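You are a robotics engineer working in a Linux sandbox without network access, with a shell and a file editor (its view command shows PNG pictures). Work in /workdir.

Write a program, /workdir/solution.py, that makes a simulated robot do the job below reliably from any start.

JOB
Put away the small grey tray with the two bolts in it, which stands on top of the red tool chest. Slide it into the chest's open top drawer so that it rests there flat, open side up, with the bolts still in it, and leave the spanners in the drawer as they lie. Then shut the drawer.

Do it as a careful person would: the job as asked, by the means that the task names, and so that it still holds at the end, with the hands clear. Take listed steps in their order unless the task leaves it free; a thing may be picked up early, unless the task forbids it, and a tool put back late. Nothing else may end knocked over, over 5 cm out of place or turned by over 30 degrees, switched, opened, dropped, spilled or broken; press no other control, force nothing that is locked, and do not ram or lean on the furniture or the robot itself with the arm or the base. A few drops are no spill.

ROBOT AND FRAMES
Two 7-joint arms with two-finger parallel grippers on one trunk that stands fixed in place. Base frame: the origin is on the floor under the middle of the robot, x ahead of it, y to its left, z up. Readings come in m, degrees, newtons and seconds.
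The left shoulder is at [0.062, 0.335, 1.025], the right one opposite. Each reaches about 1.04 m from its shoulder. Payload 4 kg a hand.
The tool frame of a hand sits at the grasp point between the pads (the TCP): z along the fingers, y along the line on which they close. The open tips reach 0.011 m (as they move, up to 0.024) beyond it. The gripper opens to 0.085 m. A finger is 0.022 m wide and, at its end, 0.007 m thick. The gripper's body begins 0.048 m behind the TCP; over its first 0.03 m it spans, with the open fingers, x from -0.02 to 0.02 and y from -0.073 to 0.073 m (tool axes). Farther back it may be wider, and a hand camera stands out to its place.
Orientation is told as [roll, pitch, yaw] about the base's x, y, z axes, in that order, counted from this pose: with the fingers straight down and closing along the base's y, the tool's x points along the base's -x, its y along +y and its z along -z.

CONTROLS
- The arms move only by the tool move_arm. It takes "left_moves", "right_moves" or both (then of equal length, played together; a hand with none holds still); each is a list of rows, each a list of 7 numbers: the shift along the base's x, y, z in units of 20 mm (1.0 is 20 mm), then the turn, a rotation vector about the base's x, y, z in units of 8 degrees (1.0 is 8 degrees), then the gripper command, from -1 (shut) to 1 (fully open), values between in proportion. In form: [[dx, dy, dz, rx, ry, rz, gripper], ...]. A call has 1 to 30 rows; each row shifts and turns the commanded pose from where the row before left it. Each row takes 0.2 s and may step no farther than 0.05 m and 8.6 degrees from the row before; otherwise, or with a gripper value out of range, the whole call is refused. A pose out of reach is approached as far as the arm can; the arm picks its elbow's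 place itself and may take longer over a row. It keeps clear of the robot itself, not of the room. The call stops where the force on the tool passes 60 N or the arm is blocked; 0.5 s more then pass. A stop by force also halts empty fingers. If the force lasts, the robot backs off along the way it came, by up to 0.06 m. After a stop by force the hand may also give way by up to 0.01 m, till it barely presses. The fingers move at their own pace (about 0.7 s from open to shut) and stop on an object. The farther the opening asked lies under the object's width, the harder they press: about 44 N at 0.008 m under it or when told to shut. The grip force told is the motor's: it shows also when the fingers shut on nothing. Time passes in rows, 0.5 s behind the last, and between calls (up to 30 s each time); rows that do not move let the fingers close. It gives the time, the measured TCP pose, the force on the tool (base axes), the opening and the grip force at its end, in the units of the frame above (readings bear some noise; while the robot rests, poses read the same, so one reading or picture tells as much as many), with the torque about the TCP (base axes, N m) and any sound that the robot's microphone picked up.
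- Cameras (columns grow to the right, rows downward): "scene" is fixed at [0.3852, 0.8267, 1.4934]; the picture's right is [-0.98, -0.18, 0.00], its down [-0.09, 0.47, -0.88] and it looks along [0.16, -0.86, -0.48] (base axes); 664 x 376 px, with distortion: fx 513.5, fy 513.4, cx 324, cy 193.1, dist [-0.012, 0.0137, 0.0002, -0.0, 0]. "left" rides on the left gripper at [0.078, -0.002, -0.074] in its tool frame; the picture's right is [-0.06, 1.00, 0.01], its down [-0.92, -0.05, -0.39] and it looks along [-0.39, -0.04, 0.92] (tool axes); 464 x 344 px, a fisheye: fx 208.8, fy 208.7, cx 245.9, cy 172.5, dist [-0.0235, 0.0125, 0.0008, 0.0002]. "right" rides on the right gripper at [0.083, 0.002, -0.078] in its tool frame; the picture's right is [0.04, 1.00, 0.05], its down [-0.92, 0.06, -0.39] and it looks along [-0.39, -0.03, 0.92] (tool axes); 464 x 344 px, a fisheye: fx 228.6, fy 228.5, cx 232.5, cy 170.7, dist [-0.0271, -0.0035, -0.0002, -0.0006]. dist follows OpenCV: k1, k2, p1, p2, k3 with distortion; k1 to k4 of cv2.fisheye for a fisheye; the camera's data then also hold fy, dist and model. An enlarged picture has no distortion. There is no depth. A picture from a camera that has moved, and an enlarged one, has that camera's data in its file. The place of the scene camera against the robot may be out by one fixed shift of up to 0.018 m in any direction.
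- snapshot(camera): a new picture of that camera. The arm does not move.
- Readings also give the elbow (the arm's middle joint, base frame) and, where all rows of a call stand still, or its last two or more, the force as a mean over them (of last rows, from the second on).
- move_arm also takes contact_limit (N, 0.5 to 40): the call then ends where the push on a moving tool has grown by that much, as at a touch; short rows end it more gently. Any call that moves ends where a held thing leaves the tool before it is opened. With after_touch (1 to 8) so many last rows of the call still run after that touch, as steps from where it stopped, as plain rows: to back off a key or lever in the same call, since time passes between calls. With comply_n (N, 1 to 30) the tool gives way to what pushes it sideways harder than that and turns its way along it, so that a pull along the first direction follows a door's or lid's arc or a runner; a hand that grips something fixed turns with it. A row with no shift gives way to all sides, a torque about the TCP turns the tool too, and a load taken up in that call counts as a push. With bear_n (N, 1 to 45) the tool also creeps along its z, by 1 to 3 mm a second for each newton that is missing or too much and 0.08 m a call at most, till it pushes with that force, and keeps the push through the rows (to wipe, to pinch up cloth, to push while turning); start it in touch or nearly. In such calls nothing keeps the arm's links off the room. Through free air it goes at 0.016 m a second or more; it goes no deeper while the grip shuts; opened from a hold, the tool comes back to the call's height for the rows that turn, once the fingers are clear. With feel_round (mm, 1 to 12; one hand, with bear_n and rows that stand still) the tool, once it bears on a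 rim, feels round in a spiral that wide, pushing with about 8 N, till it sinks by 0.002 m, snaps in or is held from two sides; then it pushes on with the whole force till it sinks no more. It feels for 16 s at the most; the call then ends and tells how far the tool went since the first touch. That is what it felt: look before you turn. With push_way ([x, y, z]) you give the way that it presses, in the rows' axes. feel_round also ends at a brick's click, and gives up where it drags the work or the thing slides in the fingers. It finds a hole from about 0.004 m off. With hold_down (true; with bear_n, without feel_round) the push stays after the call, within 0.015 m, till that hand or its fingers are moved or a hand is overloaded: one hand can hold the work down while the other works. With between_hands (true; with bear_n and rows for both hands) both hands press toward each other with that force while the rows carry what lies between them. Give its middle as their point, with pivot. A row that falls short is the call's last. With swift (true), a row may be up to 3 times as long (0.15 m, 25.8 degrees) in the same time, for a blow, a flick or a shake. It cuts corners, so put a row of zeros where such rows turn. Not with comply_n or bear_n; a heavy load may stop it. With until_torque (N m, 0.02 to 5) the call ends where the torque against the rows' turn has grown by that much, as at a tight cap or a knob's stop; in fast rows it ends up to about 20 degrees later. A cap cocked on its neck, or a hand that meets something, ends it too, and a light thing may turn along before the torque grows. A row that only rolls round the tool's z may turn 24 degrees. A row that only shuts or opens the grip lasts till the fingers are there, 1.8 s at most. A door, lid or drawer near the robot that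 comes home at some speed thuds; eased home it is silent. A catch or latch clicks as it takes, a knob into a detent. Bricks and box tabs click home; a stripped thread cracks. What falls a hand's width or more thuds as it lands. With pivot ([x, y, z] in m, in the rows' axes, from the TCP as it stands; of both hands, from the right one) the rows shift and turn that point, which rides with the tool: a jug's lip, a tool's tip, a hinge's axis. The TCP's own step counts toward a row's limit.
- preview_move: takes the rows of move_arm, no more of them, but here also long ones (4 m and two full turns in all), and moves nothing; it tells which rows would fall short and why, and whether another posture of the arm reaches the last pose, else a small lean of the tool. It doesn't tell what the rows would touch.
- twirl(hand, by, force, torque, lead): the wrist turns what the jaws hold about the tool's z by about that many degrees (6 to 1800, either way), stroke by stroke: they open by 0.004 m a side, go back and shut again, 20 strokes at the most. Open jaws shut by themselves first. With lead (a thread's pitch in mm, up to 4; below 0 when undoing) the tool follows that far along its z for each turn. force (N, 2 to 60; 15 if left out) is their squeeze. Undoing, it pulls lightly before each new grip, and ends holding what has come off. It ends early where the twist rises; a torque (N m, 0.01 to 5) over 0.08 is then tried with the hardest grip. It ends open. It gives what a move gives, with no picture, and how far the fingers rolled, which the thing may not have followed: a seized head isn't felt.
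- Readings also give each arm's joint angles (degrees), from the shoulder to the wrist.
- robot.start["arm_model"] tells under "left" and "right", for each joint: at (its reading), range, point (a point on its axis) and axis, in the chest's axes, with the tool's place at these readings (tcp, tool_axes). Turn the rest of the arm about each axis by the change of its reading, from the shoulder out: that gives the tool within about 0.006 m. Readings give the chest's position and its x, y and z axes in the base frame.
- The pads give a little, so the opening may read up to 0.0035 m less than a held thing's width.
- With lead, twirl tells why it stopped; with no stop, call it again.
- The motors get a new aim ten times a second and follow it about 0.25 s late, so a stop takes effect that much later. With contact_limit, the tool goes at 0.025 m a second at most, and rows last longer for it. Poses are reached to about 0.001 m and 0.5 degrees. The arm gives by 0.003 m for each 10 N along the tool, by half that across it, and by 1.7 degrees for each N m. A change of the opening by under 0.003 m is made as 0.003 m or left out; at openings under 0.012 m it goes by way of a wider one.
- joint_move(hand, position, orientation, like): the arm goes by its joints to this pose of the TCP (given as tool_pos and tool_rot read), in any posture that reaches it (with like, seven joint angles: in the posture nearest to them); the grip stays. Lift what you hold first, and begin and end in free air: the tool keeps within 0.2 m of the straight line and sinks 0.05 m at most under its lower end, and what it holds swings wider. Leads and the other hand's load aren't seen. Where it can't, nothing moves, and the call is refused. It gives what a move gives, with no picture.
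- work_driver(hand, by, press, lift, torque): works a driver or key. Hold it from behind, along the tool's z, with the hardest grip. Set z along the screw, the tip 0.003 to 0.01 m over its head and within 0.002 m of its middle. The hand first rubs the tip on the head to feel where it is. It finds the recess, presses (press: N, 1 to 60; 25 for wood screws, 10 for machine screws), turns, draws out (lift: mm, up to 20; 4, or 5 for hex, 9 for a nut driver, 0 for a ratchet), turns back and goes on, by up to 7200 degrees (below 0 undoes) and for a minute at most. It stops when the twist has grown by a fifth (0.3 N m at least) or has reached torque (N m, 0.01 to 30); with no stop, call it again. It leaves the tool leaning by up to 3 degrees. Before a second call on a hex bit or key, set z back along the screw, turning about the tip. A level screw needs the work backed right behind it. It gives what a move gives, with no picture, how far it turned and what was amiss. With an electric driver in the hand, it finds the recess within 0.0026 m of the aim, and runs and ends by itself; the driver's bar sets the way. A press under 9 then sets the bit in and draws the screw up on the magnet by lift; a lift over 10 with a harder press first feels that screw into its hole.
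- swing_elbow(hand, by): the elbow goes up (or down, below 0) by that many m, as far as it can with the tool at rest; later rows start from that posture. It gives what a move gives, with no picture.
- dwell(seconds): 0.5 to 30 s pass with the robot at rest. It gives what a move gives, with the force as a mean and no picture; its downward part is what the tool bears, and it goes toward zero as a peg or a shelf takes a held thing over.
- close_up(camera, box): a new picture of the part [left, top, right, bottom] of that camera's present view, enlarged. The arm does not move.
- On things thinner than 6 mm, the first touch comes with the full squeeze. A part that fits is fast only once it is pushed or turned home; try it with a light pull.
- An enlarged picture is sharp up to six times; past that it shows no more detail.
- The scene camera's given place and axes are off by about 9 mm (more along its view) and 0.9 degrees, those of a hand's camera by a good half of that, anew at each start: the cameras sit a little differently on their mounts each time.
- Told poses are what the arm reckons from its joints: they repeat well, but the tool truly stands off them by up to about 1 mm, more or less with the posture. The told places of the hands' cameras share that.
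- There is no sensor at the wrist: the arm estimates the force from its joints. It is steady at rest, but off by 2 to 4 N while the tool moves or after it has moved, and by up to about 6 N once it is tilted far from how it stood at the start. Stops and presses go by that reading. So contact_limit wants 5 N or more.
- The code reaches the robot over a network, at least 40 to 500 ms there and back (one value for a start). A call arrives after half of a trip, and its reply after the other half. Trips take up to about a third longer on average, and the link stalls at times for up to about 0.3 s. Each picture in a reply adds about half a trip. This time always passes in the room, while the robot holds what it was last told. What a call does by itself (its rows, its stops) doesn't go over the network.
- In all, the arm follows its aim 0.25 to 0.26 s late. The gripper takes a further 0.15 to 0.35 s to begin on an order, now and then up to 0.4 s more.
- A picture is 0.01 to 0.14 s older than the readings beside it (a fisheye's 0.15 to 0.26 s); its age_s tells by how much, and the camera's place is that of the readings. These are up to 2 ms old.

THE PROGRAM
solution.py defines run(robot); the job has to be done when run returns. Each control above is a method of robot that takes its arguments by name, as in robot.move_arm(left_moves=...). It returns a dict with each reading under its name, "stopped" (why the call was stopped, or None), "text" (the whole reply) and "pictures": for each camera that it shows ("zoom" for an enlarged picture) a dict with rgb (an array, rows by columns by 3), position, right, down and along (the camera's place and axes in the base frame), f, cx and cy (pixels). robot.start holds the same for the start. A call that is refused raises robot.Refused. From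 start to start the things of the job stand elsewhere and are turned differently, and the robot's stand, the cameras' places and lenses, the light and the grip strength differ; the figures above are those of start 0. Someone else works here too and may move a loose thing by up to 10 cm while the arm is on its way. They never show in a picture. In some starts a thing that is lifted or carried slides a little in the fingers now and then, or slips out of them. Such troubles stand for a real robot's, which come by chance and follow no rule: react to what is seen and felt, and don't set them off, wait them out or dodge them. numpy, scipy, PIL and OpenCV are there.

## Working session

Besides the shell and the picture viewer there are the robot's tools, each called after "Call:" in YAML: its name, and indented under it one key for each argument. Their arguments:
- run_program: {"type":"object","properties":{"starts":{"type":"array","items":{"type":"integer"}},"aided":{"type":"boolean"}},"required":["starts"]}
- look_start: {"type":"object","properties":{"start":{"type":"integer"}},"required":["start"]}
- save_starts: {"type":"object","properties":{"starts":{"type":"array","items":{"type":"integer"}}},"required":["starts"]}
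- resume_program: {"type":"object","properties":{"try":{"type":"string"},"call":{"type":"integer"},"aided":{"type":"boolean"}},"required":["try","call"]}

Start 0 reads:
t: 0.0
left_tool_pos: [0.3387, 0.1645, 1.1908]
left_tool_rot: [0.1, 0.0, 0.1]
left_ft_force: [0.0, 0.0, 0.0]
left_moment: [0.0, 0.0, 0.0]
left_grip_width: 0.0852
left_grasp_force: 0.0
left_joint angles: [27.6, 2.1, -3.1, 77.8, 0.2, 100.1, 149.2]
left_elbow: [0.0761, 0.328, 1.4449]
right_tool_pos: [0.3495, -0.139, 1.192]
right_tool_rot: [0.0, 0.0, 0.0]
right_ft_force: [0.0, 0.0, 0.0]
right_moment: [0.0, 0.0, 0.0]
right_grip_width: 0.0852
right_grasp_force: 0.1
right_joint angles: [32.9, 5.2, -0.3, 74.2, 0.0, 100.6, 146.7]
right_elbow: [0.0949, -0.3139, 1.444]
chest position: [-0.0001, -0.0, 1.025]
chest axes: [[1.0, 0.0, 0.0], [0.0, 1.0, 0.0], [0.0, 0.0, 1.0]]
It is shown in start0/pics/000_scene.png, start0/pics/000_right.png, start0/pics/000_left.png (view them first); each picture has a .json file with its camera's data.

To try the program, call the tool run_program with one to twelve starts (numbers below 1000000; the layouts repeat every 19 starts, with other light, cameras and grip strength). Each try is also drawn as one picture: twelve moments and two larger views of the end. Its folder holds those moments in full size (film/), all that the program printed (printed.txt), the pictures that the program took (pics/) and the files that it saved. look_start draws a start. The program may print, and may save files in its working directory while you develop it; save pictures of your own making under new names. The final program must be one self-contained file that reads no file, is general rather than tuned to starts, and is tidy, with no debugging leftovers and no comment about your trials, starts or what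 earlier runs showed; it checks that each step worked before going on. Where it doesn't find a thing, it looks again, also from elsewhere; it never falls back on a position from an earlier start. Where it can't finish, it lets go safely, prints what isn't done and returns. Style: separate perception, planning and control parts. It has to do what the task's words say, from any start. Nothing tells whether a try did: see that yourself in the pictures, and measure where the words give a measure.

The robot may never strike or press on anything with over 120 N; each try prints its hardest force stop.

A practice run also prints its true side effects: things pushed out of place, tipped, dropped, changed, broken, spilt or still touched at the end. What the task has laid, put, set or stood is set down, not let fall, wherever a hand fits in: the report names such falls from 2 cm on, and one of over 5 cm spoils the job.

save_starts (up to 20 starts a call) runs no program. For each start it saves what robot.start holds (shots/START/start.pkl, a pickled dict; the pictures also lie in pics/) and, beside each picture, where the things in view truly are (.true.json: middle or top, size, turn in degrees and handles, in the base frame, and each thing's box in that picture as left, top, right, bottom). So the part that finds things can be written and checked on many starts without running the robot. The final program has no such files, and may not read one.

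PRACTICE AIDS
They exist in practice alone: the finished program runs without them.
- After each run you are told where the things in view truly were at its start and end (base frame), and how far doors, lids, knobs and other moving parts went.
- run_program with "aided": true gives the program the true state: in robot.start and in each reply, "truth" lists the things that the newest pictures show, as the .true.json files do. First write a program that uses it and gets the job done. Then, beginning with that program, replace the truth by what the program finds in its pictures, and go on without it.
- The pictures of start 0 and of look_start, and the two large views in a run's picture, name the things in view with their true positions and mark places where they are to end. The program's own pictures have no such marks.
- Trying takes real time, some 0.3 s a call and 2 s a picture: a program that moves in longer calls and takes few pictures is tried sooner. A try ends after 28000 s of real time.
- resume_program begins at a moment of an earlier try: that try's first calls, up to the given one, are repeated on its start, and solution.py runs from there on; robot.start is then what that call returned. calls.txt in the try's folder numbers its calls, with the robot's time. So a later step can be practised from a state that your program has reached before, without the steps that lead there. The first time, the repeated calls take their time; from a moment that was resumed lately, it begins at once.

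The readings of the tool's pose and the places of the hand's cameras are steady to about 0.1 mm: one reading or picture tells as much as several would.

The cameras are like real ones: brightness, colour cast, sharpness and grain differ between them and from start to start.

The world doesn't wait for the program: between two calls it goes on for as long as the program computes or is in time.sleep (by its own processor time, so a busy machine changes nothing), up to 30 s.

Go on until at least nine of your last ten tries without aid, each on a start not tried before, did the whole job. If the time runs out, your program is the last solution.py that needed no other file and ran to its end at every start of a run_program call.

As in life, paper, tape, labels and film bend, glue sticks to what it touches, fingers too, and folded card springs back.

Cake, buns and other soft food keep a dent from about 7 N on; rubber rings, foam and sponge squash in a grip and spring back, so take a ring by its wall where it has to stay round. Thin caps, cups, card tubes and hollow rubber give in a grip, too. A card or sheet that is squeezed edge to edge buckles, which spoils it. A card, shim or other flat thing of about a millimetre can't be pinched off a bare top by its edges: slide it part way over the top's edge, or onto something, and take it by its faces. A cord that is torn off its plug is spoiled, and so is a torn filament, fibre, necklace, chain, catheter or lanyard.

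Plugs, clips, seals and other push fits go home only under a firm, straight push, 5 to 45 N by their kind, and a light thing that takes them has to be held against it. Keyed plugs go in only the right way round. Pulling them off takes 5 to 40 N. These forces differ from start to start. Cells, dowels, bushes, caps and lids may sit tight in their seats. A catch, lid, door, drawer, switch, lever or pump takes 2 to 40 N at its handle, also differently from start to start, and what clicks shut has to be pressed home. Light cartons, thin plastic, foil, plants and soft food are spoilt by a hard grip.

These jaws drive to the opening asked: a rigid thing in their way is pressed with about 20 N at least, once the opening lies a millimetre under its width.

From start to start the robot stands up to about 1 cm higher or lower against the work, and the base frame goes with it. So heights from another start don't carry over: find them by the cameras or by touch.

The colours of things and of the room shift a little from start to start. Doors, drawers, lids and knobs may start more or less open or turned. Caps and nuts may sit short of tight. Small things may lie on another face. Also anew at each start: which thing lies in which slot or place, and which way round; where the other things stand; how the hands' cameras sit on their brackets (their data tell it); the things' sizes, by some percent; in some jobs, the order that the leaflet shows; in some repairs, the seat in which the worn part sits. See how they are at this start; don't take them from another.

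```bash
cd /workdir; ls -laR . | head -50; cat start0/pics/*.json; nproc; free -g; python3 -c "import cv2, numpy, scipy; print(cv2.__version__, numpy.__version__, scipy.__version__)"; python3 --version
```

```text
.:
total 16
drwxr-xr-x  4 agent agent 4096 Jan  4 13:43 .
drwxr-xr-x 22 root  root  4096 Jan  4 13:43 ..
drwxr-xr-x  2 agent agent 4096 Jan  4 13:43 pics
drwxr-xr-x  3 agent agent 4096 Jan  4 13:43 start0

./pics:
total 8
drwxr-xr-x 2 agent agent 4096 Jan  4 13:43 .
drwxr-xr-x 4 agent agent 4096 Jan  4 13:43 ..

./start0:
total 12
drwxr-xr-x 3 agent agent 4096 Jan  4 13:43 .
drwxr-xr-x 4 agent agent 4096 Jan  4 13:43 ..
drwxr-xr-x 2 agent agent 4096 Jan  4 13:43 pics

./start0/pics:
total 904
drwxr-xr-x 2 agent agent   4096 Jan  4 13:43 .
drwxr-xr-x 3 agent agent   4096 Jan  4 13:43 ..
-rw-r--r-- 1 agent agent    276 Jan  1  1970 000_left.json
-rw-r--r-- 1 agent agent 277670 Jan  1  1970 000_left.png
-rw-r--r-- 1 agent agent    280 Jan  1  1970 000_right.json
-rw-r--r-- 1 agent agent 251225 Jan  1  1970 000_right.png
-rw-r--r-- 1 agent agent    271 Jan  1  1970 000_scene.json
-rw-r--r-- 1 agent agent 369462 Jan  1  1970 000_scene.png
{"position": [0.2602, 0.1623, 1.2664], "right": [0.0577, 0.9982, -0.0134], "down": [0.9193, -0.0479, 0.3906], "along": [0.3893, -0.0348, -0.9204], "f": 208.8, "cx": 245.9, "cy": 172.5, "fy": 208.7, "dist": [-0.0235, 0.0125, 0.0008, 0.0002], "model": "fisheye", "age_s": 0.205}{"position": [0.2675, -0.1368, 1.2705], "right": [-0.0442, 0.9979, -0.0484], "down": [0.9215, 0.0594, 0.3837], "along": [0.3858, -0.0276, -0.9222], "f": 228.6, "cx": 232.5, "cy": 170.7, "fy": 228.5, "dist": [-0.0271, -0.0035, -0.0002, -0.0006], "model": "fisheye", "age_s": 0.182}{"position": [0.3852, 0.8267, 1.4934], "right": [-0.9829, -0.1841, 0.0], "down": [-0.0888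, 0.474, -0.876], "along": [0.1613, -0.8611, -0.4822], "f": 513.5, "cx": 324.0, "cy": 193.1, "fy": 513.4, "dist": [-0.012, 0.0137, 0.0002, -0.0, 0], "model": "radial", "age_s": 0.09}2
               total        used        free      shared  buff/cache   available
Mem:               3           0           3           0           0           3
Swap:              0           0           0
4.12.0 2.3.5 1.16.1
Python 3.13.15
```

View /workdir/start0/pics/000_scene.png

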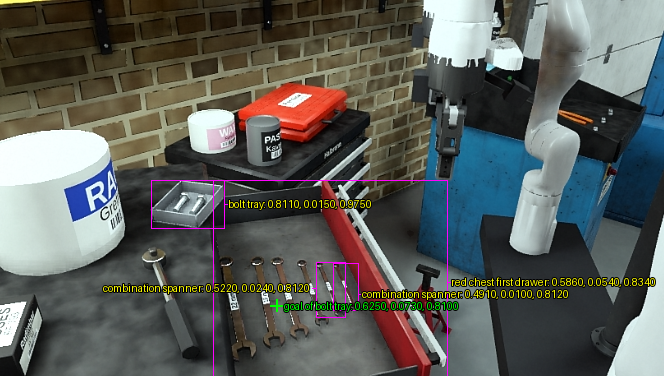

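View /workdir/start0/pics/000_right.png

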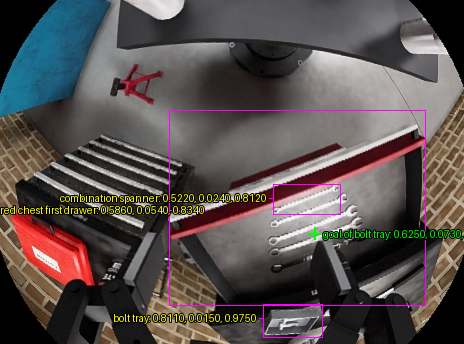

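View /workdir/start0/pics/000_left.png

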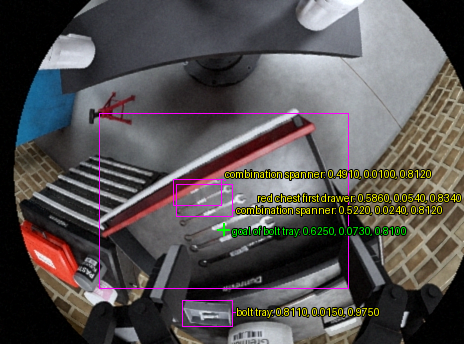

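Call:
save_starts:
  starts: [0,1,2,3,4,5,6,7,8,9,10,11,12,13,14,15,16,17,18]

```text
shots/0: start.pkl, pics/000_scene.true.json, pics/000_right.true.json, pics/000_left.true.json
shots/1: start.pkl, pics/000_scene.true.json, pics/000_right.true.json, pics/000_left.true.json
shots/2: start.pkl, pics/000_scene.true.json, pics/000_right.true.json, pics/000_left.true.json
shots/3: start.pkl, pics/000_scene.true.json, pics/000_right.true.json, pics/000_left.true.json
shots/4: start.pkl, pics/000_scene.true.json, pics/000_right.true.json, pics/000_left.true.json
shots/5: start.pkl, pics/000_scene.true.json, pics/000_right.true.json, pics/000_left.true.json
shots/6: start.pkl, pics/000_scene.true.json, pics/000_right.true.json, pics/000_left.true.json
shots/7: start.pkl, pics/000_scene.true.json, pics/000_right.true.json, pics/000_left.true.json
shots/8: start.pkl, pics/000_scene.true.json, pics/000_right.true.json, pics/000_left.true.json
shots/9: start.pkl, pics/000_scene.true.json, pics/000_right.true.json, pics/000_left.true.json
shots/10: start.pkl, pics/000_scene.true.json, pics/000_right.true.json, pics/000_left.true.json
shots/11: start.pkl, pics/000_scene.true.json, pics/000_right.true.json, pics/000_left.true.json
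shots/12: start.pkl, pics/000_scene.true.json, pics/000_right.true.json, pics/000_left.true.json
shots/13: start.pkl, pics/000_scene.true.json, pics/000_right.true.json, pics/000_left.true.json
shots/14: start.pkl, pics/000_scene.true.json, pics/000_right.true.json, pics/000_left.true.json
shots/15: start.pkl, pics/000_scene.true.json, pics/000_right.true.json, pics/000_left.true.json
shots/16: start.pkl, pics/000_scene.true.json, pics/000_right.true.json, pics/000_left.true.json
shots/17: start.pkl, pics/000_scene.true.json, pics/000_right.true.json, pics/000_left.true.json
shots/18: start.pkl, pics/000_scene.true.json, pics/000_right.true.json, pics/000_left.true.json
```

```bash
cd /workdir; ls -R shots/0; for f in shots/0/pics/*.true.json; do echo $f; cat $f; echo; done; python3 -c "
import pickle
d=pickle.load(open('shots/0/start.pkl','rb'))
for k,v in d.items():
    if k=='pictures':
        for c,p in v.items(): print(c,{a:(b if a!='rgb' else b.shape) for a,b in p.items()})
    else: print(k,repr(v))
"
```

```text
shots/0:
pics
start.pkl

shots/0/pics:
000_left.json
000_left.png
000_left.true.json
000_right.json
000_right.png
000_right.true.json
000_scene.json
000_scene.png
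000_scene.true.json
shots/0/pics/000_left.true.json
{"time_s": 0.0, "things": [{"name": "bolt tray", "centre": [0.811, 0.015, 0.975], "size": [0.124, 0.096, 0.029], "yaw": 87.0, "tilt": 0, "foot_top_z": [0.96, 0.99], "box": [182, 300, 232, 326]}, {"name": "red chest first drawer inside", "top": [0.625, 0.073, 0.81], "size": [0.576, 0.32], "yaw": -65.0}, {"name": "red chest first drawer", "centre": [0.586, 0.054, 0.834], "handles": [[0.426, -0.021, 0.88]], "moves": "slides", "axis": [-0.91, -0.43, 0.0], "now": 0.29, "shut_open": [0.0, 0.328], "box": [99, 113, 348, 288]}, {"name": "combination spanner", "centre": [0.491, 0.01, 0.812], "size": [0.151, 0.016, 0.005], "yaw": -65.0, "tilt": 0, "foot_top_z": [0.809, 0.814], "box": [173, 179, 221, 205]}, {"name": "combination spanner", "centre": [0.522, 0.024, 0.812], "size": [0.173, 0.02, 0.005], "yaw": -65.0, "tilt": 0, "foot_top_z": [0.809, 0.815], "box": [176, 184, 232, 216]}]}
shots/0/pics/000_right.true.json
{"time_s": 0.0, "things": [{"name": "bolt tray", "centre": [0.811, 0.015, 0.975], "size": [0.124, 0.096, 0.029], "yaw": 87.0, "tilt": 0, "foot_top_z": [0.96, 0.99], "box": [263, 304, 322, 337]}, {"name": "red chest first drawer inside", "top": [0.625, 0.073, 0.81], "size": [0.576, 0.32], "yaw": -65.0}, {"name": "red chest first drawer", "centre": [0.586, 0.054, 0.834], "handles": [[0.426, -0.021, 0.88]], "moves": "slides", "axis": [-0.91, -0.43, 0.0], "now": 0.29, "shut_open": [0.0, 0.328], "box": [169, 110, 425, 305]}, {"name": "combination spanner", "centre": [0.491, 0.01, 0.812], "size": [0.151, 0.016, 0.005], "yaw": -65.0, "tilt": 0, "foot_top_z": [0.809, 0.814]}, {"name": "combination spanner", "centre": [0.522, 0.024, 0.812], "size": [0.173, 0.02, 0.005], "yaw": -65.0, "tilt": 0, "foot_top_z": [0.809, 0.815], "box":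 [273, 184, 340, 214]}]}
shots/0/pics/000_scene.true.json
{"time_s": 0.0, "things": [{"name": "bolt tray", "centre": [0.811, 0.015, 0.975], "size": [0.124, 0.096, 0.029], "yaw": 87.0, "tilt": 0, "foot_top_z": [0.96, 0.99], "box": [151, 180, 224, 228]}, {"name": "red chest first drawer inside", "top": [0.625, 0.073, 0.81], "size": [0.576, 0.32], "yaw": -65.0}, {"name": "red chest first drawer", "centre": [0.586, 0.054, 0.834], "handles": [[0.426, -0.021, 0.88]], "moves": "slides", "axis": [-0.91, -0.43, 0.0], "now": 0.29, "shut_open": [0.0, 0.328], "box": [213, 180, 447, 387]}, {"name": "combination spanner", "centre": [0.491, 0.01, 0.812], "size": [0.151, 0.016, 0.005], "yaw": -65.0, "tilt": 0, "foot_top_z": [0.809, 0.814], "box": [333, 263, 358, 310]}, {"name": "combination spanner", "centre": [0.522, 0.024, 0.812], "size": [0.173, 0.02, 0.005], "yaw": -65.0, "tilt": 0, "foot_top_z": [0.809, 0.815], "box": [316, 262, 345, 317]}]}
stopped None
text 't: 0.0\nleft_tool_pos: [0.3387, 0.1645, 1.1908]\nleft_tool_rot: [0.1, 0.0, 0.1]\nleft_ft_force: [0.0, 0.0, 0.0]\nleft_moment: [0.0, 0.0, 0.0]\nleft_grip_width: 0.0852\nleft_grasp_force: 0.0\nleft_joint angles: [27.6, 2.1, -3.1, 77.8, 0.2, 100.1, 149.2]\nleft_elbow: [0.0761, 0.328, 1.4449]\nright_tool_pos: [0.3495, -0.139, 1.192]\nright_tool_rot: [0.0, 0.0, 0.0]\nright_ft_force: [0.0, 0.0, 0.0]\nright_moment: [0.0, 0.0, 0.0]\nright_grip_width: 0.0852\nright_grasp_force: 0.1\nright_joint angles: [32.9, 5.2, -0.3, 74.2, 0.0, 100.6, 146.7]\nright_elbow: [0.0949, -0.3139, 1.444]\nchest position: [-0.0001, -0.0, 1.025]\nchest axes: [[1.0, 0.0, 0.0], [0.0, 1.0, 0.0], [0.0, 0.0, 1.0]]'
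t 0.0
left_tool_pos [0.3387, 0.1645, 1.1908]
left_tool_rot [0.1, 0.0, 0.1]
left_ft_force [0.0, 0.0, 0.0]
left_moment [0.0, 0.0, 0.0]
left_grip_width 0.0852
left_grasp_force 0.0
left_joint angles [27.6, 2.1, -3.1, 77.8, 0.2, 100.1, 149.2]
left_elbow [0.0761, 0.328, 1.4449]
right_tool_pos [0.3495, -0.139, 1.192]
right_tool_rot [0.0, 0.0, 0.0]
right_ft_force [0.0, 0.0, 0.0]
right_moment [0.0, 0.0, 0.0]
right_grip_width 0.0852
right_grasp_force 0.1
right_joint angles [32.9, 5.2, -0.3, 74.2, 0.0, 100.6, 146.7]
right_elbow [0.0949, -0.3139, 1.444]
chest position [-0.0001, -0.0, 1.025]
chest axes [[1.0, 0.0, 0.0], [0.0, 1.0, 0.0], [0.0, 0.0, 1.0]]
scene {'position': array([0.3852, 0.8267, 1.4934]), 'right': array([-0.9829, -0.1841,  0.    ]), 'down': array([-0.0888,  0.474 , -0.876 ]), 'along': array([ 0.1613, -0.8611, -0.4822]), 'f': 513.5, 'cx': 324.0, 'cy': 193.1, 'fy': 513.4, 'dist': array([-0.012 ,  0.0137,  0.0002, -0.    ,  0.    ]), 'model': 'radial', 'age_s': 0.09, 'rgb': (376, 664, 3)}
right {'position': array([ 0.2675, -0.1368,  1.2705]), 'right': array([-0.0442,  0.9979, -0.0484]), 'down': array([0.9215, 0.0594, 0.3837]), 'along': array([ 0.3858, -0.0276, -0.9222]), 'f': 228.6, 'cx': 232.5, 'cy': 170.7, 'fy': 228.5, 'dist': array([-0.0271, -0.0035, -0.0002, -0.0006]), 'model': 'fisheye', 'age_s': 0.182, 'rgb': (344, 464, 3)}
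left {'position': array([0.2602, 0.1623, 1.2664]), 'right': array([ 0.0577,  0.9982, -0.0134]), 'down': array([ 0.9193, -0.0479,  0.3906]), 'along': array([ 0.3893, -0.0348, -0.9204]), 'f': 208.8, 'cx': 245.9, 'cy': 172.5, 'fy': 208.7, 'dist': array([-0.0235,  0.0125,  0.0008,  0.0002]), 'model': 'fisheye', 'age_s': 0.205, 'rgb': (344, 464, 3)}
arm_model {'left': {'at': [27.62, 2.1, -3.08, 77.79, 0.18, 100.15, 149.25], 'range': [[-175.0, 175.0], [-126.0, 126.0], [-175.0, 175.0], [2.0, 145.0], [-175.0, 175.0], [-117.0, 117.0], [-175.0, 175.0]], 'point': [[0.06, 0.33, -0.1284], [0.0625, 0.3348, 0.0], [0.0723, 0.3368, 0.2102], [0.0758, 0.3278, 0.4205], [0.2491, 0.2176, 0.4571], [0.3387, 0.1643, 0.4757], [0.3386, 0.1643, 0.3082]], 'axis': [[0.0, 0.0, -1.0], [0.4635, 0.8861, 0.0], [0.0324, -0.017, 0.9993], [0.5105, 0.8599, -0.002], [0.8467, -0.5022, 0.1756], [0.51, 0.8602, 0.0011], [0.0, 0.0013, -1.0]], 'slides': [False, False, False, False, False, False, False], 'tcp': [0.3386, 0.1645, 0.1662], 'tool_axes': [[-1.0, -0.0015, 0.0], [-0.0015, 1.0, 0.0013], [0.0, 0.0013, -1.0]]}, 'right': {'at': [32.93, 5.2, -0.31, 74.23, 0.02, 100.6, 146.75], 'range': [[-175.0, 175.0], [-126.0, 126.0], [-175.0, 175.0], [2.0, 145.0], [-175.0, 175.0], [-117.0, 117.0], [-175.0, 175.0]], 'point': [[0.06, -0.33, -0.1284], [0.0629, -0.3345, 0.0], [0.0824, -0.3295, 0.2095], [0.0949, -0.3138, 0.419], [0.2628, -0.1962, 0.4573], [0.3498, -0.139, 0.4767], [0.3496, -0.1388, 0.3092]], 'axis': [[0.0, 0.0, 1.0], [-0.5436, 0.8393, 0.0], [-0.0761, -0.0493, -0.9959], [-0.5481, 0.8364, 0.0005], [-0.8223, -0.5387, -0.1834], [-0.5481, 0.8364, 0.0001], [0.0006, 0.0002, 1.0]], 'slides': [False, False, False, False, False, False, False], 'tcp': [0.3495, -0.1389, 0.1672], 'tool_axes': [[-1.0, 0.0004, 0.0006], [0.0004,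 1.0, -0.0002], [-0.0006, -0.0002, -1.0]]}}
```

```bash
cd /workdir; mkdir -p dev; python3 -c "
import pickle,cv2,numpy as np
ims=[]
for s in range(19):
    d=pickle.load(open(f'shots/{s}/start.pkl','rb'))
    im=d['pictures']['scene']['rgb'][...,::-1].copy()
    print(s,im.shape,d['pictures']['scene']['position'],d['pictures']['scene']['along'],d['left_tool_pos'],d['right_tool_pos'],d['pictures']['left']['rgb'].shape,d['pictures']['left'].get('model'))
    im=cv2.resize(im,(664,376))
    cv2.putText(im,str(s),(10,30),0,1,(0,255,255),2)
    ims.append(im)
while len(ims)%6: ims.append(np.zeros_like(ims[0]))
for k in range(0,len(ims),6):
    cv2.imwrite(f'dev/sc{k//6}.png',np.vstack([np.hstack(ims[k+2*i:k+2*i+2]) for i in range(3)]))
"
```

```text
0 (376, 664, 3) [0.3852 0.8267 1.4934] [ 0.1613 -0.8611 -0.4822] [0.3387, 0.1645, 1.1908] [0.3495, -0.139, 1.192] (344, 464, 3) fisheye
1 (376, 664, 3) [0.9753 0.0545 1.8524] [-0.5803  0.3043 -0.7554] [0.3371, 0.4263, 1.2055] [0.4601, 0.0064, 1.1515] (344, 464, 3) fisheye
2 (376, 664, 3) [ 1.0659 -0.3241  1.7785] [-0.5616  0.2547 -0.7872] [0.4364, 0.1447, 1.1358] [0.3366, -0.169, 1.2132] (344, 464, 3) fisheye
3 (376, 664, 3) [0.4373 0.6562 1.6783] [ 0.0996 -0.727  -0.6794] [0.357, 0.1175, 1.1961] [0.4283, -0.1684, 1.1408] (344, 464, 3) fisheye
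4 (376, 664, 3) [ 0.6533 -0.5307  1.7809] [-0.0373  0.6741 -0.7377] [0.3881, 0.2462, 1.1809] [0.3601, -0.1085, 1.1454] (344, 464, 3) fisheye
5 (376, 664, 3) [ 0.7769 -0.4994  1.7732] [-0.1897  0.6179 -0.7631] [0.4144, 0.1994, 1.1471] [0.4275, -0.1707, 1.1473] (344, 464, 3) fisheye
6 (376, 664, 3) [ 0.5665 -0.6855  1.6223] [ 0.0047  0.7954 -0.606 ] [0.334, 0.1721, 1.1907] [0.4222, -0.183, 1.1424] (344, 464, 3) fisheye
7 (376, 664, 3) [0.4117 1.0347 1.7094] [ 0.124  -0.8431 -0.5233] [0.362, 0.1003, 1.1844] [0.3523, -0.132, 1.1859] (344, 464, 3) fisheye
8 (376, 664, 3) [ 0.2433 -0.579   1.679 ] [ 0.2714  0.6777 -0.6834] [0.3298, 0.181, 1.1881] [0.3601, -0.1086, 1.1585] (344, 464, 3) fisheye
9 (376, 664, 3) [ 0.6409 -0.6523  1.7171] [-0.1555  0.6908 -0.7061] [0.3622, 0.1014, 1.1922] [0.4047, -0.2178, 1.1368] (344, 464, 3) fisheye
10 (376, 664, 3) [ 0.4947 -0.7097  1.6135] [ 0.0123  0.81   -0.5863] [0.325, 0.189, 1.2213] [0.3518, -0.133, 1.1782] (344, 464, 3) fisheye
11 (376, 664, 3) [0.5328 0.7491 1.699 ] [ 0.0539 -0.733  -0.6781] [0.3884, 0.2466, 1.1737] [0.3559, -0.1217, 1.1981] (344, 464, 3) fisheye
12 (376, 664, 3) [ 0.5217 -0.7658  1.5619] [-0.0407  0.8394 -0.542 ] [0.3568, 0.1193, 1.1678] [0.3318, -0.1773, 1.1824] (344, 464, 3) fisheye
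13 (376, 664, 3) [ 0.4448 -0.6797  1.7021] [ 0.0905  0.7319 -0.6754] [0.422, 0.1817, 1.1533] [0.3516, -0.1326, 1.1535] (344, 464, 3) fisheye
14 (376, 664, 3) [ 0.8744 -0.7984  1.5995] [-0.292   0.764  -0.5753] [0.4261, 0.1729, 1.1428] [0.4158, -0.1961, 1.1424] (344, 464, 3) fisheye
15 (376, 664, 3) [0.6235 0.6938 1.6551] [-0.0922 -0.7686 -0.633 ] [0.3539, 0.1273, 1.1699] [0.3415, -0.1574, 1.2038] (344, 464, 3) fisheye
16 (376, 664, 3) [0.4918 0.7614 1.5961] [ 0.0422 -0.7961 -0.6037] [0.3255, 0.1882, 1.2142] [0.3609, -0.1062, 1.1921] (344, 464, 3) fisheye
17 (376, 664, 3) [ 0.9189 -0.5438  1.7686] [-0.3376  0.5285 -0.7789] [0.4274, 0.1697, 1.1464] [0.412, -0.2043, 1.1469] (344, 464, 3) fisheye
18 (376, 664, 3) [ 0.6835 -0.6188  1.7189] [-0.175   0.7181 -0.6736] [0.3346, 0.1723, 1.2139] [0.4246, -0.1767, 1.1428] (344, 464, 3) fisheye
```

View /workdir/dev/sc0.png

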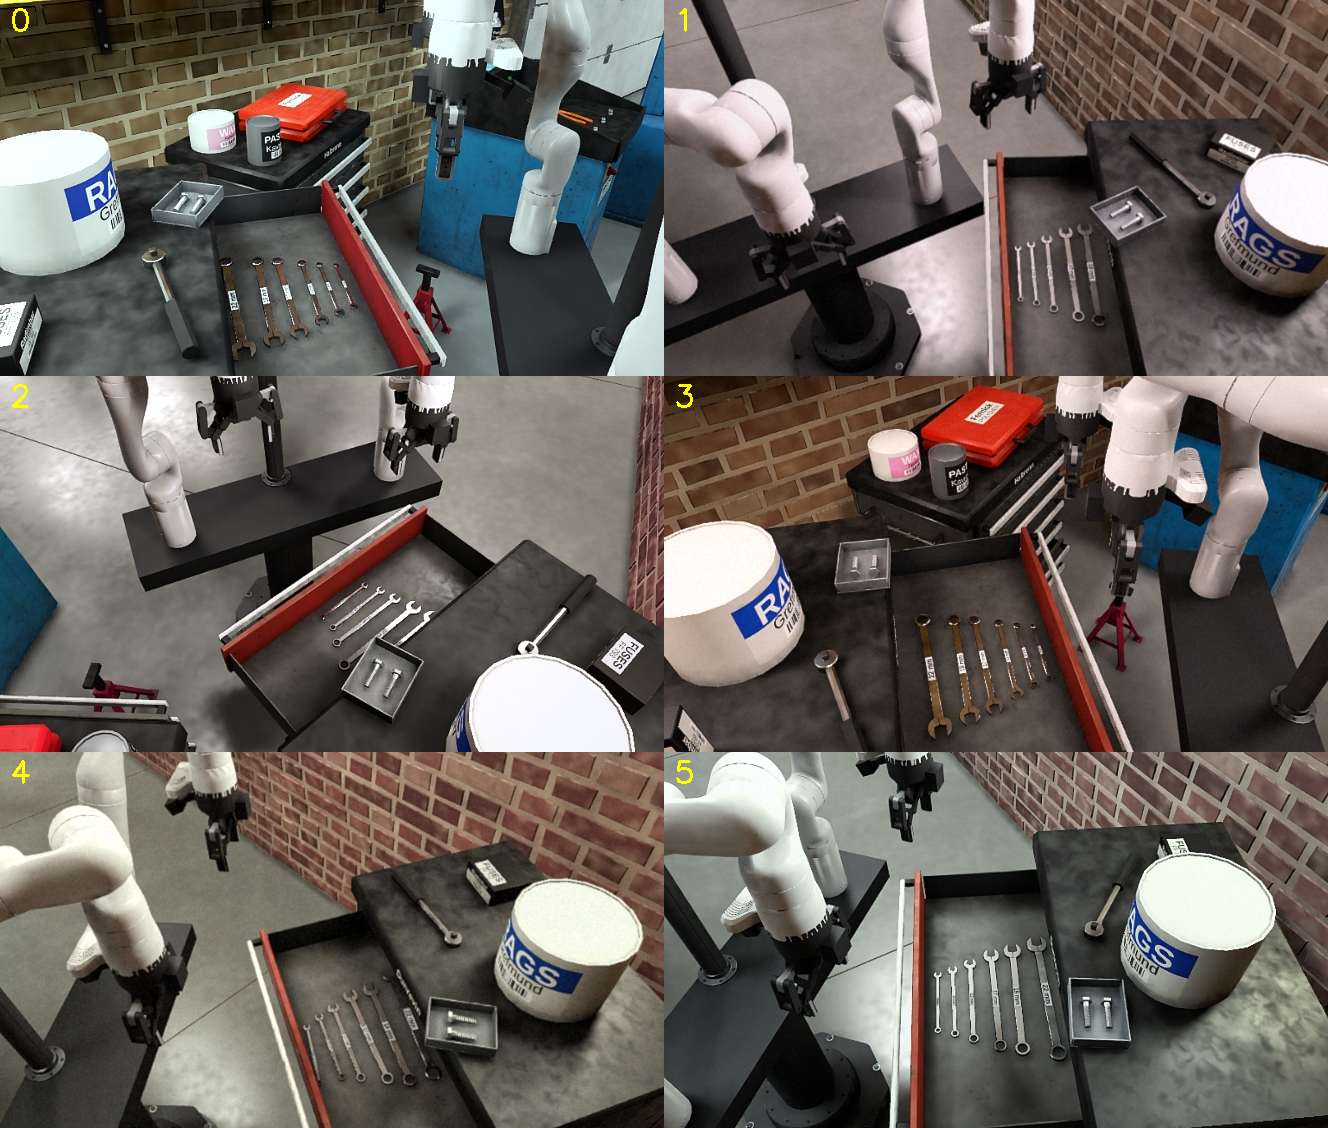

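View /workdir/dev/sc1.png

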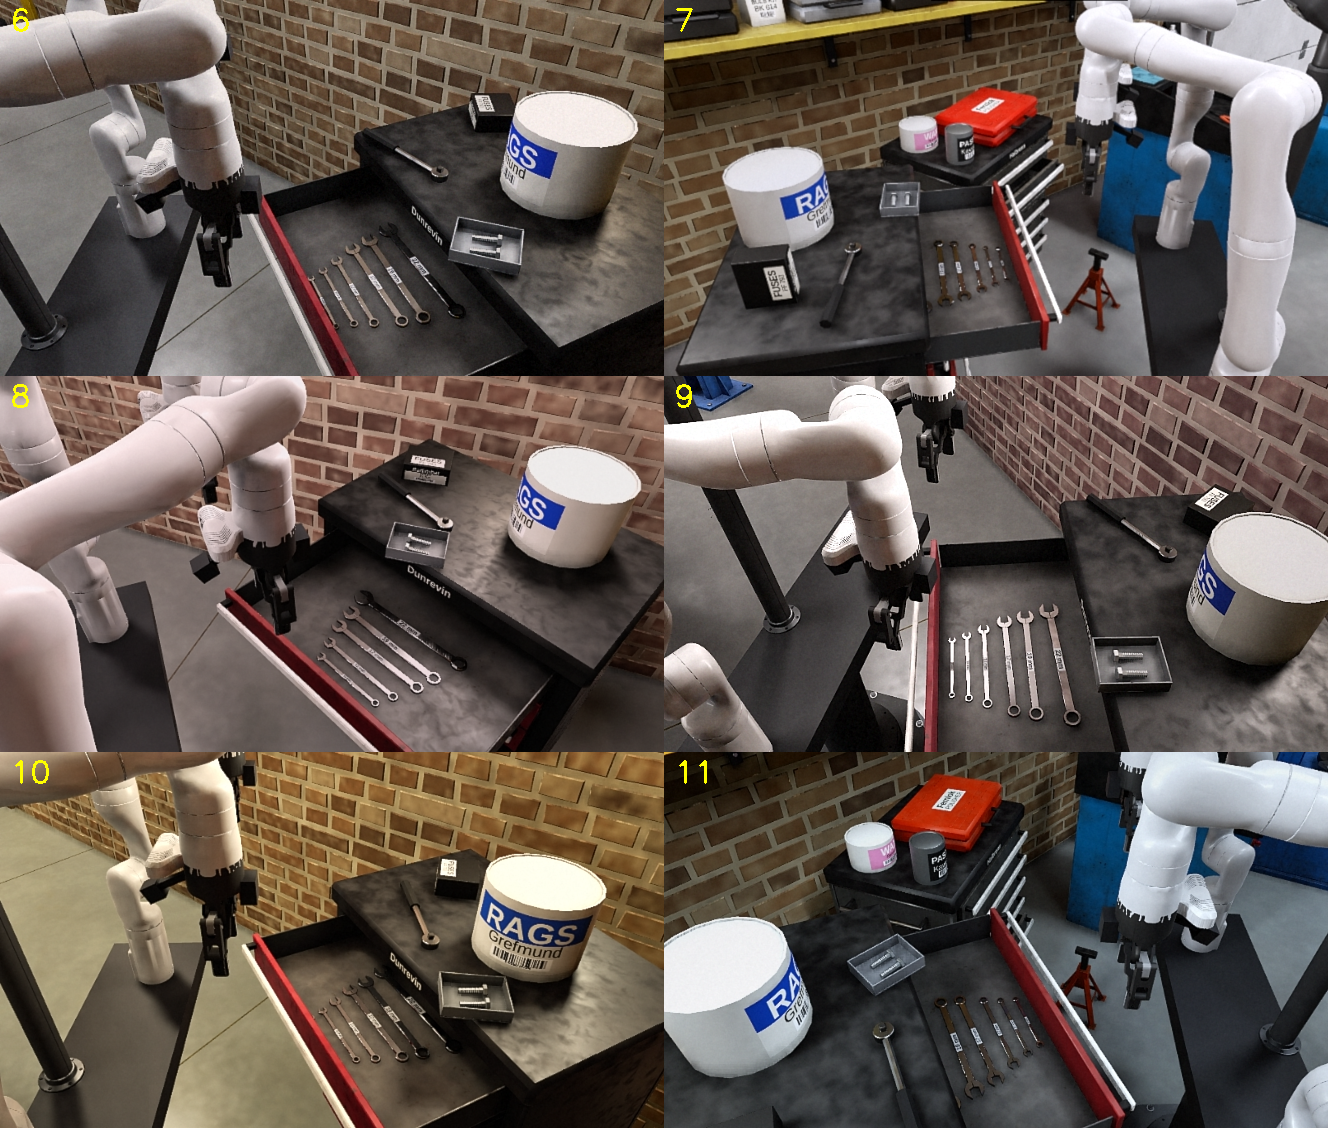

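View /workdir/dev/sc2.png

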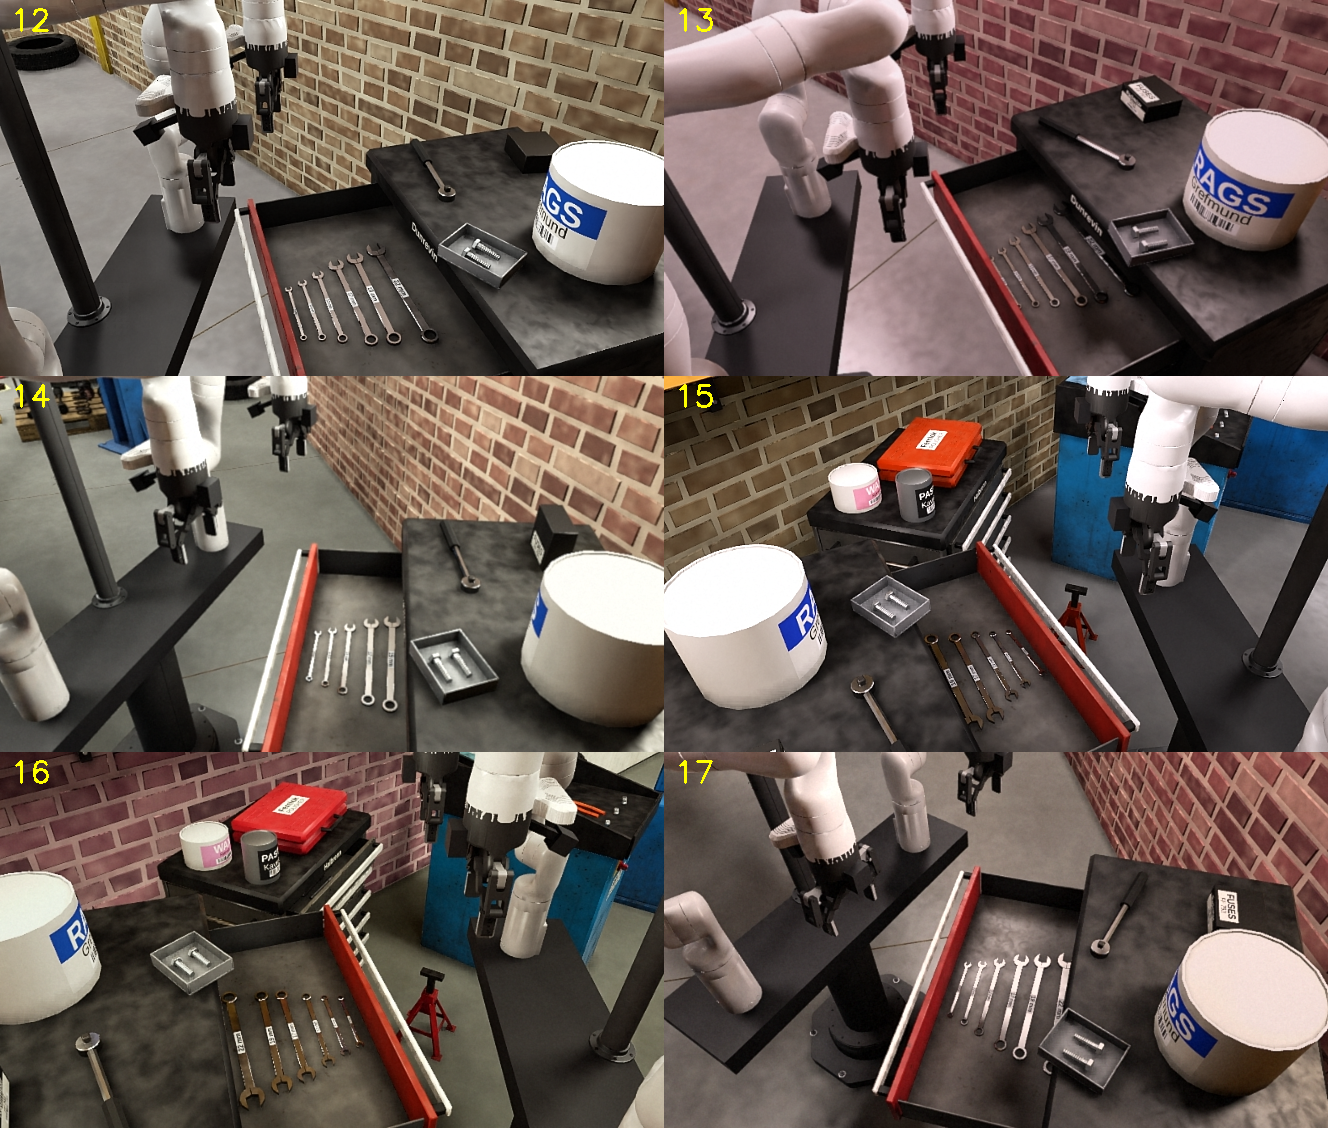

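```bash
cd /workdir; cat > dev/truth.py <<'E'
import json,glob,numpy as np
def truth(s):
    th={}
    for f in glob.glob(f'/workdir/shots/{s}/pics/*.true.json'):
        for t in json.load(open(f))['things']:
            k=t['name']
            if k=='combination spanner': k+=str(t['size'][0])
            th[k]=t
    return th
if __name__=='__main__':
  import sys
  for s in (map(int,sys.argv[1:]) if sys.argv[1:] else range(19)):
    th=truth(s)
    d=th['red chest first drawer'];i=th.get('red chest first drawer inside');t=th['bolt tray']
    ax=np.array(d['axis'][:2]);yaw=np.radians(i['yaw']+90);u=np.array([np.cos(yaw),np.sin(yaw)])
    if u@ax>0:u=-u
    v=np.array([-u[1],u[0]]);h=np.array(d['handles'][0])
    L=lambda p:np.round([(np.array(p[:2])-h[:2])@u,(np.array(p[:2])-h[:2])@v,p[2]-h[2]],3).tolist()
    cy=np.degrees(np.arctan2(u[1],u[0]))
    print(s,'handle',h,'yaw %.0f'%cy,'open',d['now'],d['shut_open'],'inside',L(i['top']),i['size'],'| tray',t['centre'],L(t['centre']),t['size'],'rel yaw %.0f'%((t['yaw']-cy)%180-90),t['foot_top_z'])
    print('      ',[(k[12:],L(x['centre'])) for k,x in sorted(th.items()) if 'drawer' not in k and 'tray' not in k])
E
python3 dev/truth.py
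```

```text
0 handle [ 0.426 -0.021  0.88 ] yaw 25 open 0.29 [0.0, 0.328] inside [0.22, 0.001, -0.07] [0.576, 0.32] | tray [0.811, 0.015, 0.975] [0.364, -0.13, 0.095] [0.124, 0.096, 0.029] rel yaw -28 [0.96, 0.99]
       [('spanner0.151', [0.072, 0.001, -0.068]), ('spanner0.173', [0.106, 0.0, -0.068])]
1 handle [0.415 0.341 0.886] yaw 64 open 0.2283 [0.0, 0.328] inside [0.22, -0.002, -0.071] [0.576, 0.32] | tray [0.516, 0.621, 0.981] [0.296, 0.032, 0.095] [0.127, 0.097, 0.029] rel yaw -63 [0.966, 0.996]
       [('spanner0.151', [0.072, -0.002, -0.068]), ('spanner0.173', [0.105, -0.001, -0.068]), ('spanner0.207', [0.143, -0.001, -0.068]), ('spanner0.252', [0.192, -0.002, -0.067]), ('spanner0.275', [0.238, -0.003, -0.067]), ('', [0.304, 0.016, 0.092]), ('', [0.424, 0.168, 0.096])]
2 handle [ 0.413 -0.043  0.87 ] yaw 17 open 0.25 [0.0, 0.328] inside [0.219, 0.002, -0.071] [0.576, 0.32] | tray [0.753, -0.081, 0.965] [0.314, -0.136, 0.095] [0.124, 0.1, 0.03] rel yaw 18 [0.95, 0.98]
       [('spanner0.151', [0.069, 0.001, -0.068]), ('spanner0.173', [0.106, 0.011, -0.068]), ('spanner0.207', [0.143, 0.005, -0.068]), ('spanner0.252', [0.193, 0.001, -0.067]), ('spanner0.275', [0.238, 0.002, -0.067]), ('spanner0.309', [0.295, -0.001, -0.067]), ('', [0.331, -0.131, 0.092]), ('', [0.445, 0.217, 0.096])]
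3 handle [ 0.394 -0.046  0.875] yaw 20 open 0.3238 [0.0, 0.328] inside [0.219, -0.002, -0.071] [0.576, 0.32] | tray [0.826, -0.07, 0.969] [0.398, -0.17, 0.094] [0.121, 0.099, 0.028] rel yaw -4 [0.955, 0.983]
       [('spanner0.151', [0.072, -0.001, -0.068]), ('spanner0.173', [0.105, -0.001, -0.068]), ('spanner0.207', [0.143, -0.002, -0.068]), ('spanner0.252', [0.193, -0.002, -0.067]), ('spanner0.275', [0.238, -0.003, -0.067]), ('', [0.378, -0.169, 0.092])]
4 handle [0.496 0.012 0.88 ] yaw 23 open 0.25 [0.0, 0.328] inside [0.22, -0.0, -0.071] [0.576, 0.32] | tray [0.845, 0.015, 0.974] [0.322, -0.134, 0.094] [0.125, 0.094, 0.029] rel yaw 61 [0.96, 0.989]
       [('spanner0.151', [0.065, -0.007, -0.069]), ('spanner0.173', [0.106, -0.001, -0.069])]
5 handle [0.422 0.008 0.882] yaw 22 open 0.2797 [0.0, 0.328] inside [0.22, -0.0, -0.072] [0.576, 0.32] | tray [0.808, 0.005, 0.976] [0.357, -0.147, 0.094] [0.122, 0.096, 0.028] rel yaw -7 [0.961, 0.99]
       [('spanner0.151', [0.072, -0.0, -0.069]), ('spanner0.173', [0.106, 0.0, -0.069]), ('spanner0.207', [0.144, 0.0, -0.069]), ('spanner0.252', [0.193, -0.0, -0.068]), ('spanner0.275', [0.238, -0.0, -0.068]), ('spanner0.309', [0.301, -0.001, -0.068]), ('', [0.338, -0.145, 0.091]), ('', [0.448, 0.129, 0.096])]
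6 handle [ 0.466 -0.017  0.877] yaw 24 open 0.2808 [0.0, 0.328] inside [0.22, -0.0, -0.071] [0.576, 0.32] | tray [0.84, 0.002, 0.972] [0.349, -0.135, 0.095] [0.122, 0.096, 0.029] rel yaw 46 [0.957, 0.986]
       [('spanner0.151', [0.072, -0.0, -0.068]), ('spanner0.173', [0.106, -0.001, -0.068]), ('spanner0.207', [0.143, -0.001, -0.068])]
7 handle [ 0.491 -0.074  0.882] yaw 19 open 0.2578 [0.0, 0.328] inside [0.22, 0.0, -0.072] [0.576, 0.32] | tray [0.843, -0.084, 0.976] [0.33, -0.124, 0.094] [0.126, 0.097, 0.03] rel yaw -6 [0.961, 0.991]
       [('spanner0.151', [0.073, -0.001, -0.069])]
8 handle [ 0.42  -0.088  0.872] yaw 22 open 0.3213 [0.0, 0.328] inside [0.219, -0.001, -0.071] [0.576, 0.32] | tray [0.752, 0.113, 0.967] [0.383, 0.062, 0.095] [0.125, 0.093, 0.03] rel yaw 30 [0.952, 0.982]
       [('spanner0.151', [0.072, -0.0, -0.069]), ('spanner0.173', [0.105, -0.001, -0.068]), ('spanner0.207', [0.143, -0.001, -0.068]), ('spanner0.252', [0.193, -0.001, -0.068])]
9 handle [ 0.338 -0.097  0.872] yaw 17 open 0.318 [0.0, 0.328] inside [0.22, 0.001, -0.071] [0.576, 0.32] | tray [0.752, -0.103, 0.966] [0.394, -0.127, 0.094] [0.122, 0.096, 0.029] rel yaw 87 [0.952, 0.981]
       [('spanner0.151', [0.072, -0.0, -0.068]), ('spanner0.173', [0.106, 0.0, -0.068]), ('spanner0.207', [0.143, 0.0, -0.068]), ('spanner0.252', [0.193, 0.001, -0.067]), ('spanner0.275', [0.239, 0.0, -0.067]), ('', [0.395, -0.109, 0.092])]
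10 handle [ 0.432 -0.01   0.884] yaw 25 open 0.2331 [0.0, 0.328] inside [0.22, -0.001, -0.072] [0.576, 0.32] | tray [0.776, -0.028, 0.978] [0.304, -0.162, 0.094] [0.125, 0.098, 0.028] rel yaw 57 [0.963, 0.992]
       [('spanner0.151', [0.072, -0.001, -0.069]), ('spanner0.173', [0.106, -0.001, -0.069])]
11 handle [0.465 0.022 0.885] yaw 26 open 0.2683 [0.0, 0.328] inside [0.22, 0.002, -0.071] [0.576, 0.32] | tray [0.824, 0.057, 0.98] [0.338, -0.126, 0.095] [0.123, 0.095, 0.03] rel yaw -68 [0.965, 0.995]
       [('spanner0.151', [0.072, 0.0, -0.069]), ('spanner0.173', [0.106, 0.001, -0.068]), ('spanner0.207', [0.144, 0.001, -0.068]), ('', [0.376, 0.151, 0.096])]
12 handle [ 0.338 -0.068  0.878] yaw 20 open 0.3176 [0.0, 0.328] inside [0.221, 0.001, -0.071] [0.576, 0.32] | tray [0.757, -0.035, 0.972] [0.405, -0.112, 0.094] [0.129, 0.094, 0.028] rel yaw 28 [0.957, 0.986]
       [('spanner0.151', [0.072, 0.0, -0.069]), ('spanner0.173', [0.106, -0.0, -0.069]), ('spanner0.207', [0.144, -0.0, -0.069]), ('spanner0.252', [0.194, -0.0, -0.068]), ('spanner0.275', [0.239, 0.0, -0.068]), ('spanner0.309', [0.301, -0.0, -0.068]), ('', [0.454, 0.201, 0.096])]
13 handle [ 0.459 -0.053  0.888] yaw 20 open 0.2341 [0.0, 0.328] inside [0.22, -0.001, -0.071] [0.576, 0.32] | tray [0.797, -0.076, 0.982] [0.31, -0.137, 0.094] [0.125, 0.095, 0.03] rel yaw 79 [0.968, 0.997]
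       [('spanner0.151', [0.072, -0.001, -0.069]), ('spanner0.173', [0.105, -0.001, -0.069]), ('spanner0.207', [0.143, -0.002, -0.068]), ('spanner0.252', [0.192, -0.002, -0.068]), ('spanner0.275', [0.238, -0.002, -0.068]), ('', [0.365, 0.166, 0.096])]
14 handle [ 0.494 -0.085  0.878] yaw 15 open 0.2278 [0.0, 0.328] inside [0.22, -0.0, -0.071] [0.576, 0.32] | tray [0.855, -0.154, 0.972] [0.331, -0.16, 0.094] [0.122, 0.097, 0.029] rel yaw 24 [0.958, 0.987]
       [('spanner0.151', [0.073, 0.0, -0.069]), ('spanner0.173', [0.106, -0.0, -0.069]), ('spanner0.207', [0.144, -0.0, -0.068]), ('', [0.374, 0.18, 0.096])]
15 handle [ 0.433 -0.057  0.884] yaw 20 open 0.25 [0.0, 0.328] inside [0.22, -0.001, -0.071] [0.576, 0.32] | tray [0.76, -0.041, 0.978] [0.313, -0.097, 0.094] [0.121, 0.095, 0.029] rel yaw 26 [0.964, 0.993]
       [('spanner0.151', [0.065, -0.0, -0.069]), ('spanner0.173', [0.105, -0.001, -0.069]), ('spanner0.207', [0.143, -0.002, -0.068]), ('spanner0.252', [0.19, 0.007, -0.068])]
16 handle [ 0.426 -0.016  0.872] yaw 19 open 0.2923 [0.0, 0.328] inside [0.22, -0.001, -0.071] [0.576, 0.32] | tray [0.795, 0.021, 0.966] [0.361, -0.085, 0.094] [0.124, 0.1, 0.029] rel yaw 30 [0.952, 0.981]
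       [('spanner0.151', [0.072, -0.0, -0.069]), ('spanner0.173', [0.106, -0.0, -0.069])]
17 handle [ 0.443 -0.089  0.881] yaw 19 open 0.2746 [0.0, 0.328] inside [0.219, 0.002, -0.071] [0.576, 0.32] | tray [0.829, -0.132, 0.976] [0.351, -0.166, 0.095] [0.126, 0.096, 0.029] rel yaw 67 [0.961, 0.991]
       [('spanner0.151', [0.072, 0.001, -0.068]), ('spanner0.173', [0.105, 0.001, -0.068]), ('spanner0.207', [0.143, 0.0, -0.068]), ('spanner0.252', [0.193, 0.001, -0.067]), ('spanner0.275', [0.238, 0.001, -0.067]), ('', [0.387, 0.169, 0.096])]
18 handle [ 0.425 -0.041  0.877] yaw 24 open 0.2714 [0.0, 0.328] inside [0.22, -0.002, -0.071] [0.576, 0.32] | tray [0.783, -0.019, 0.972] [0.336, -0.126, 0.095] [0.124, 0.095, 0.03] rel yaw 4 [0.957, 0.987]
       [('spanner0.151', [0.072, -0.0, -0.068]), ('spanner0.173', [0.106, -0.001, -0.068]), ('spanner0.207', [0.143, -0.001, -0.068]), ('spanner0.252', [0.193, -0.003, -0.067]), ('', [0.355, -0.124, 0.092])]
```

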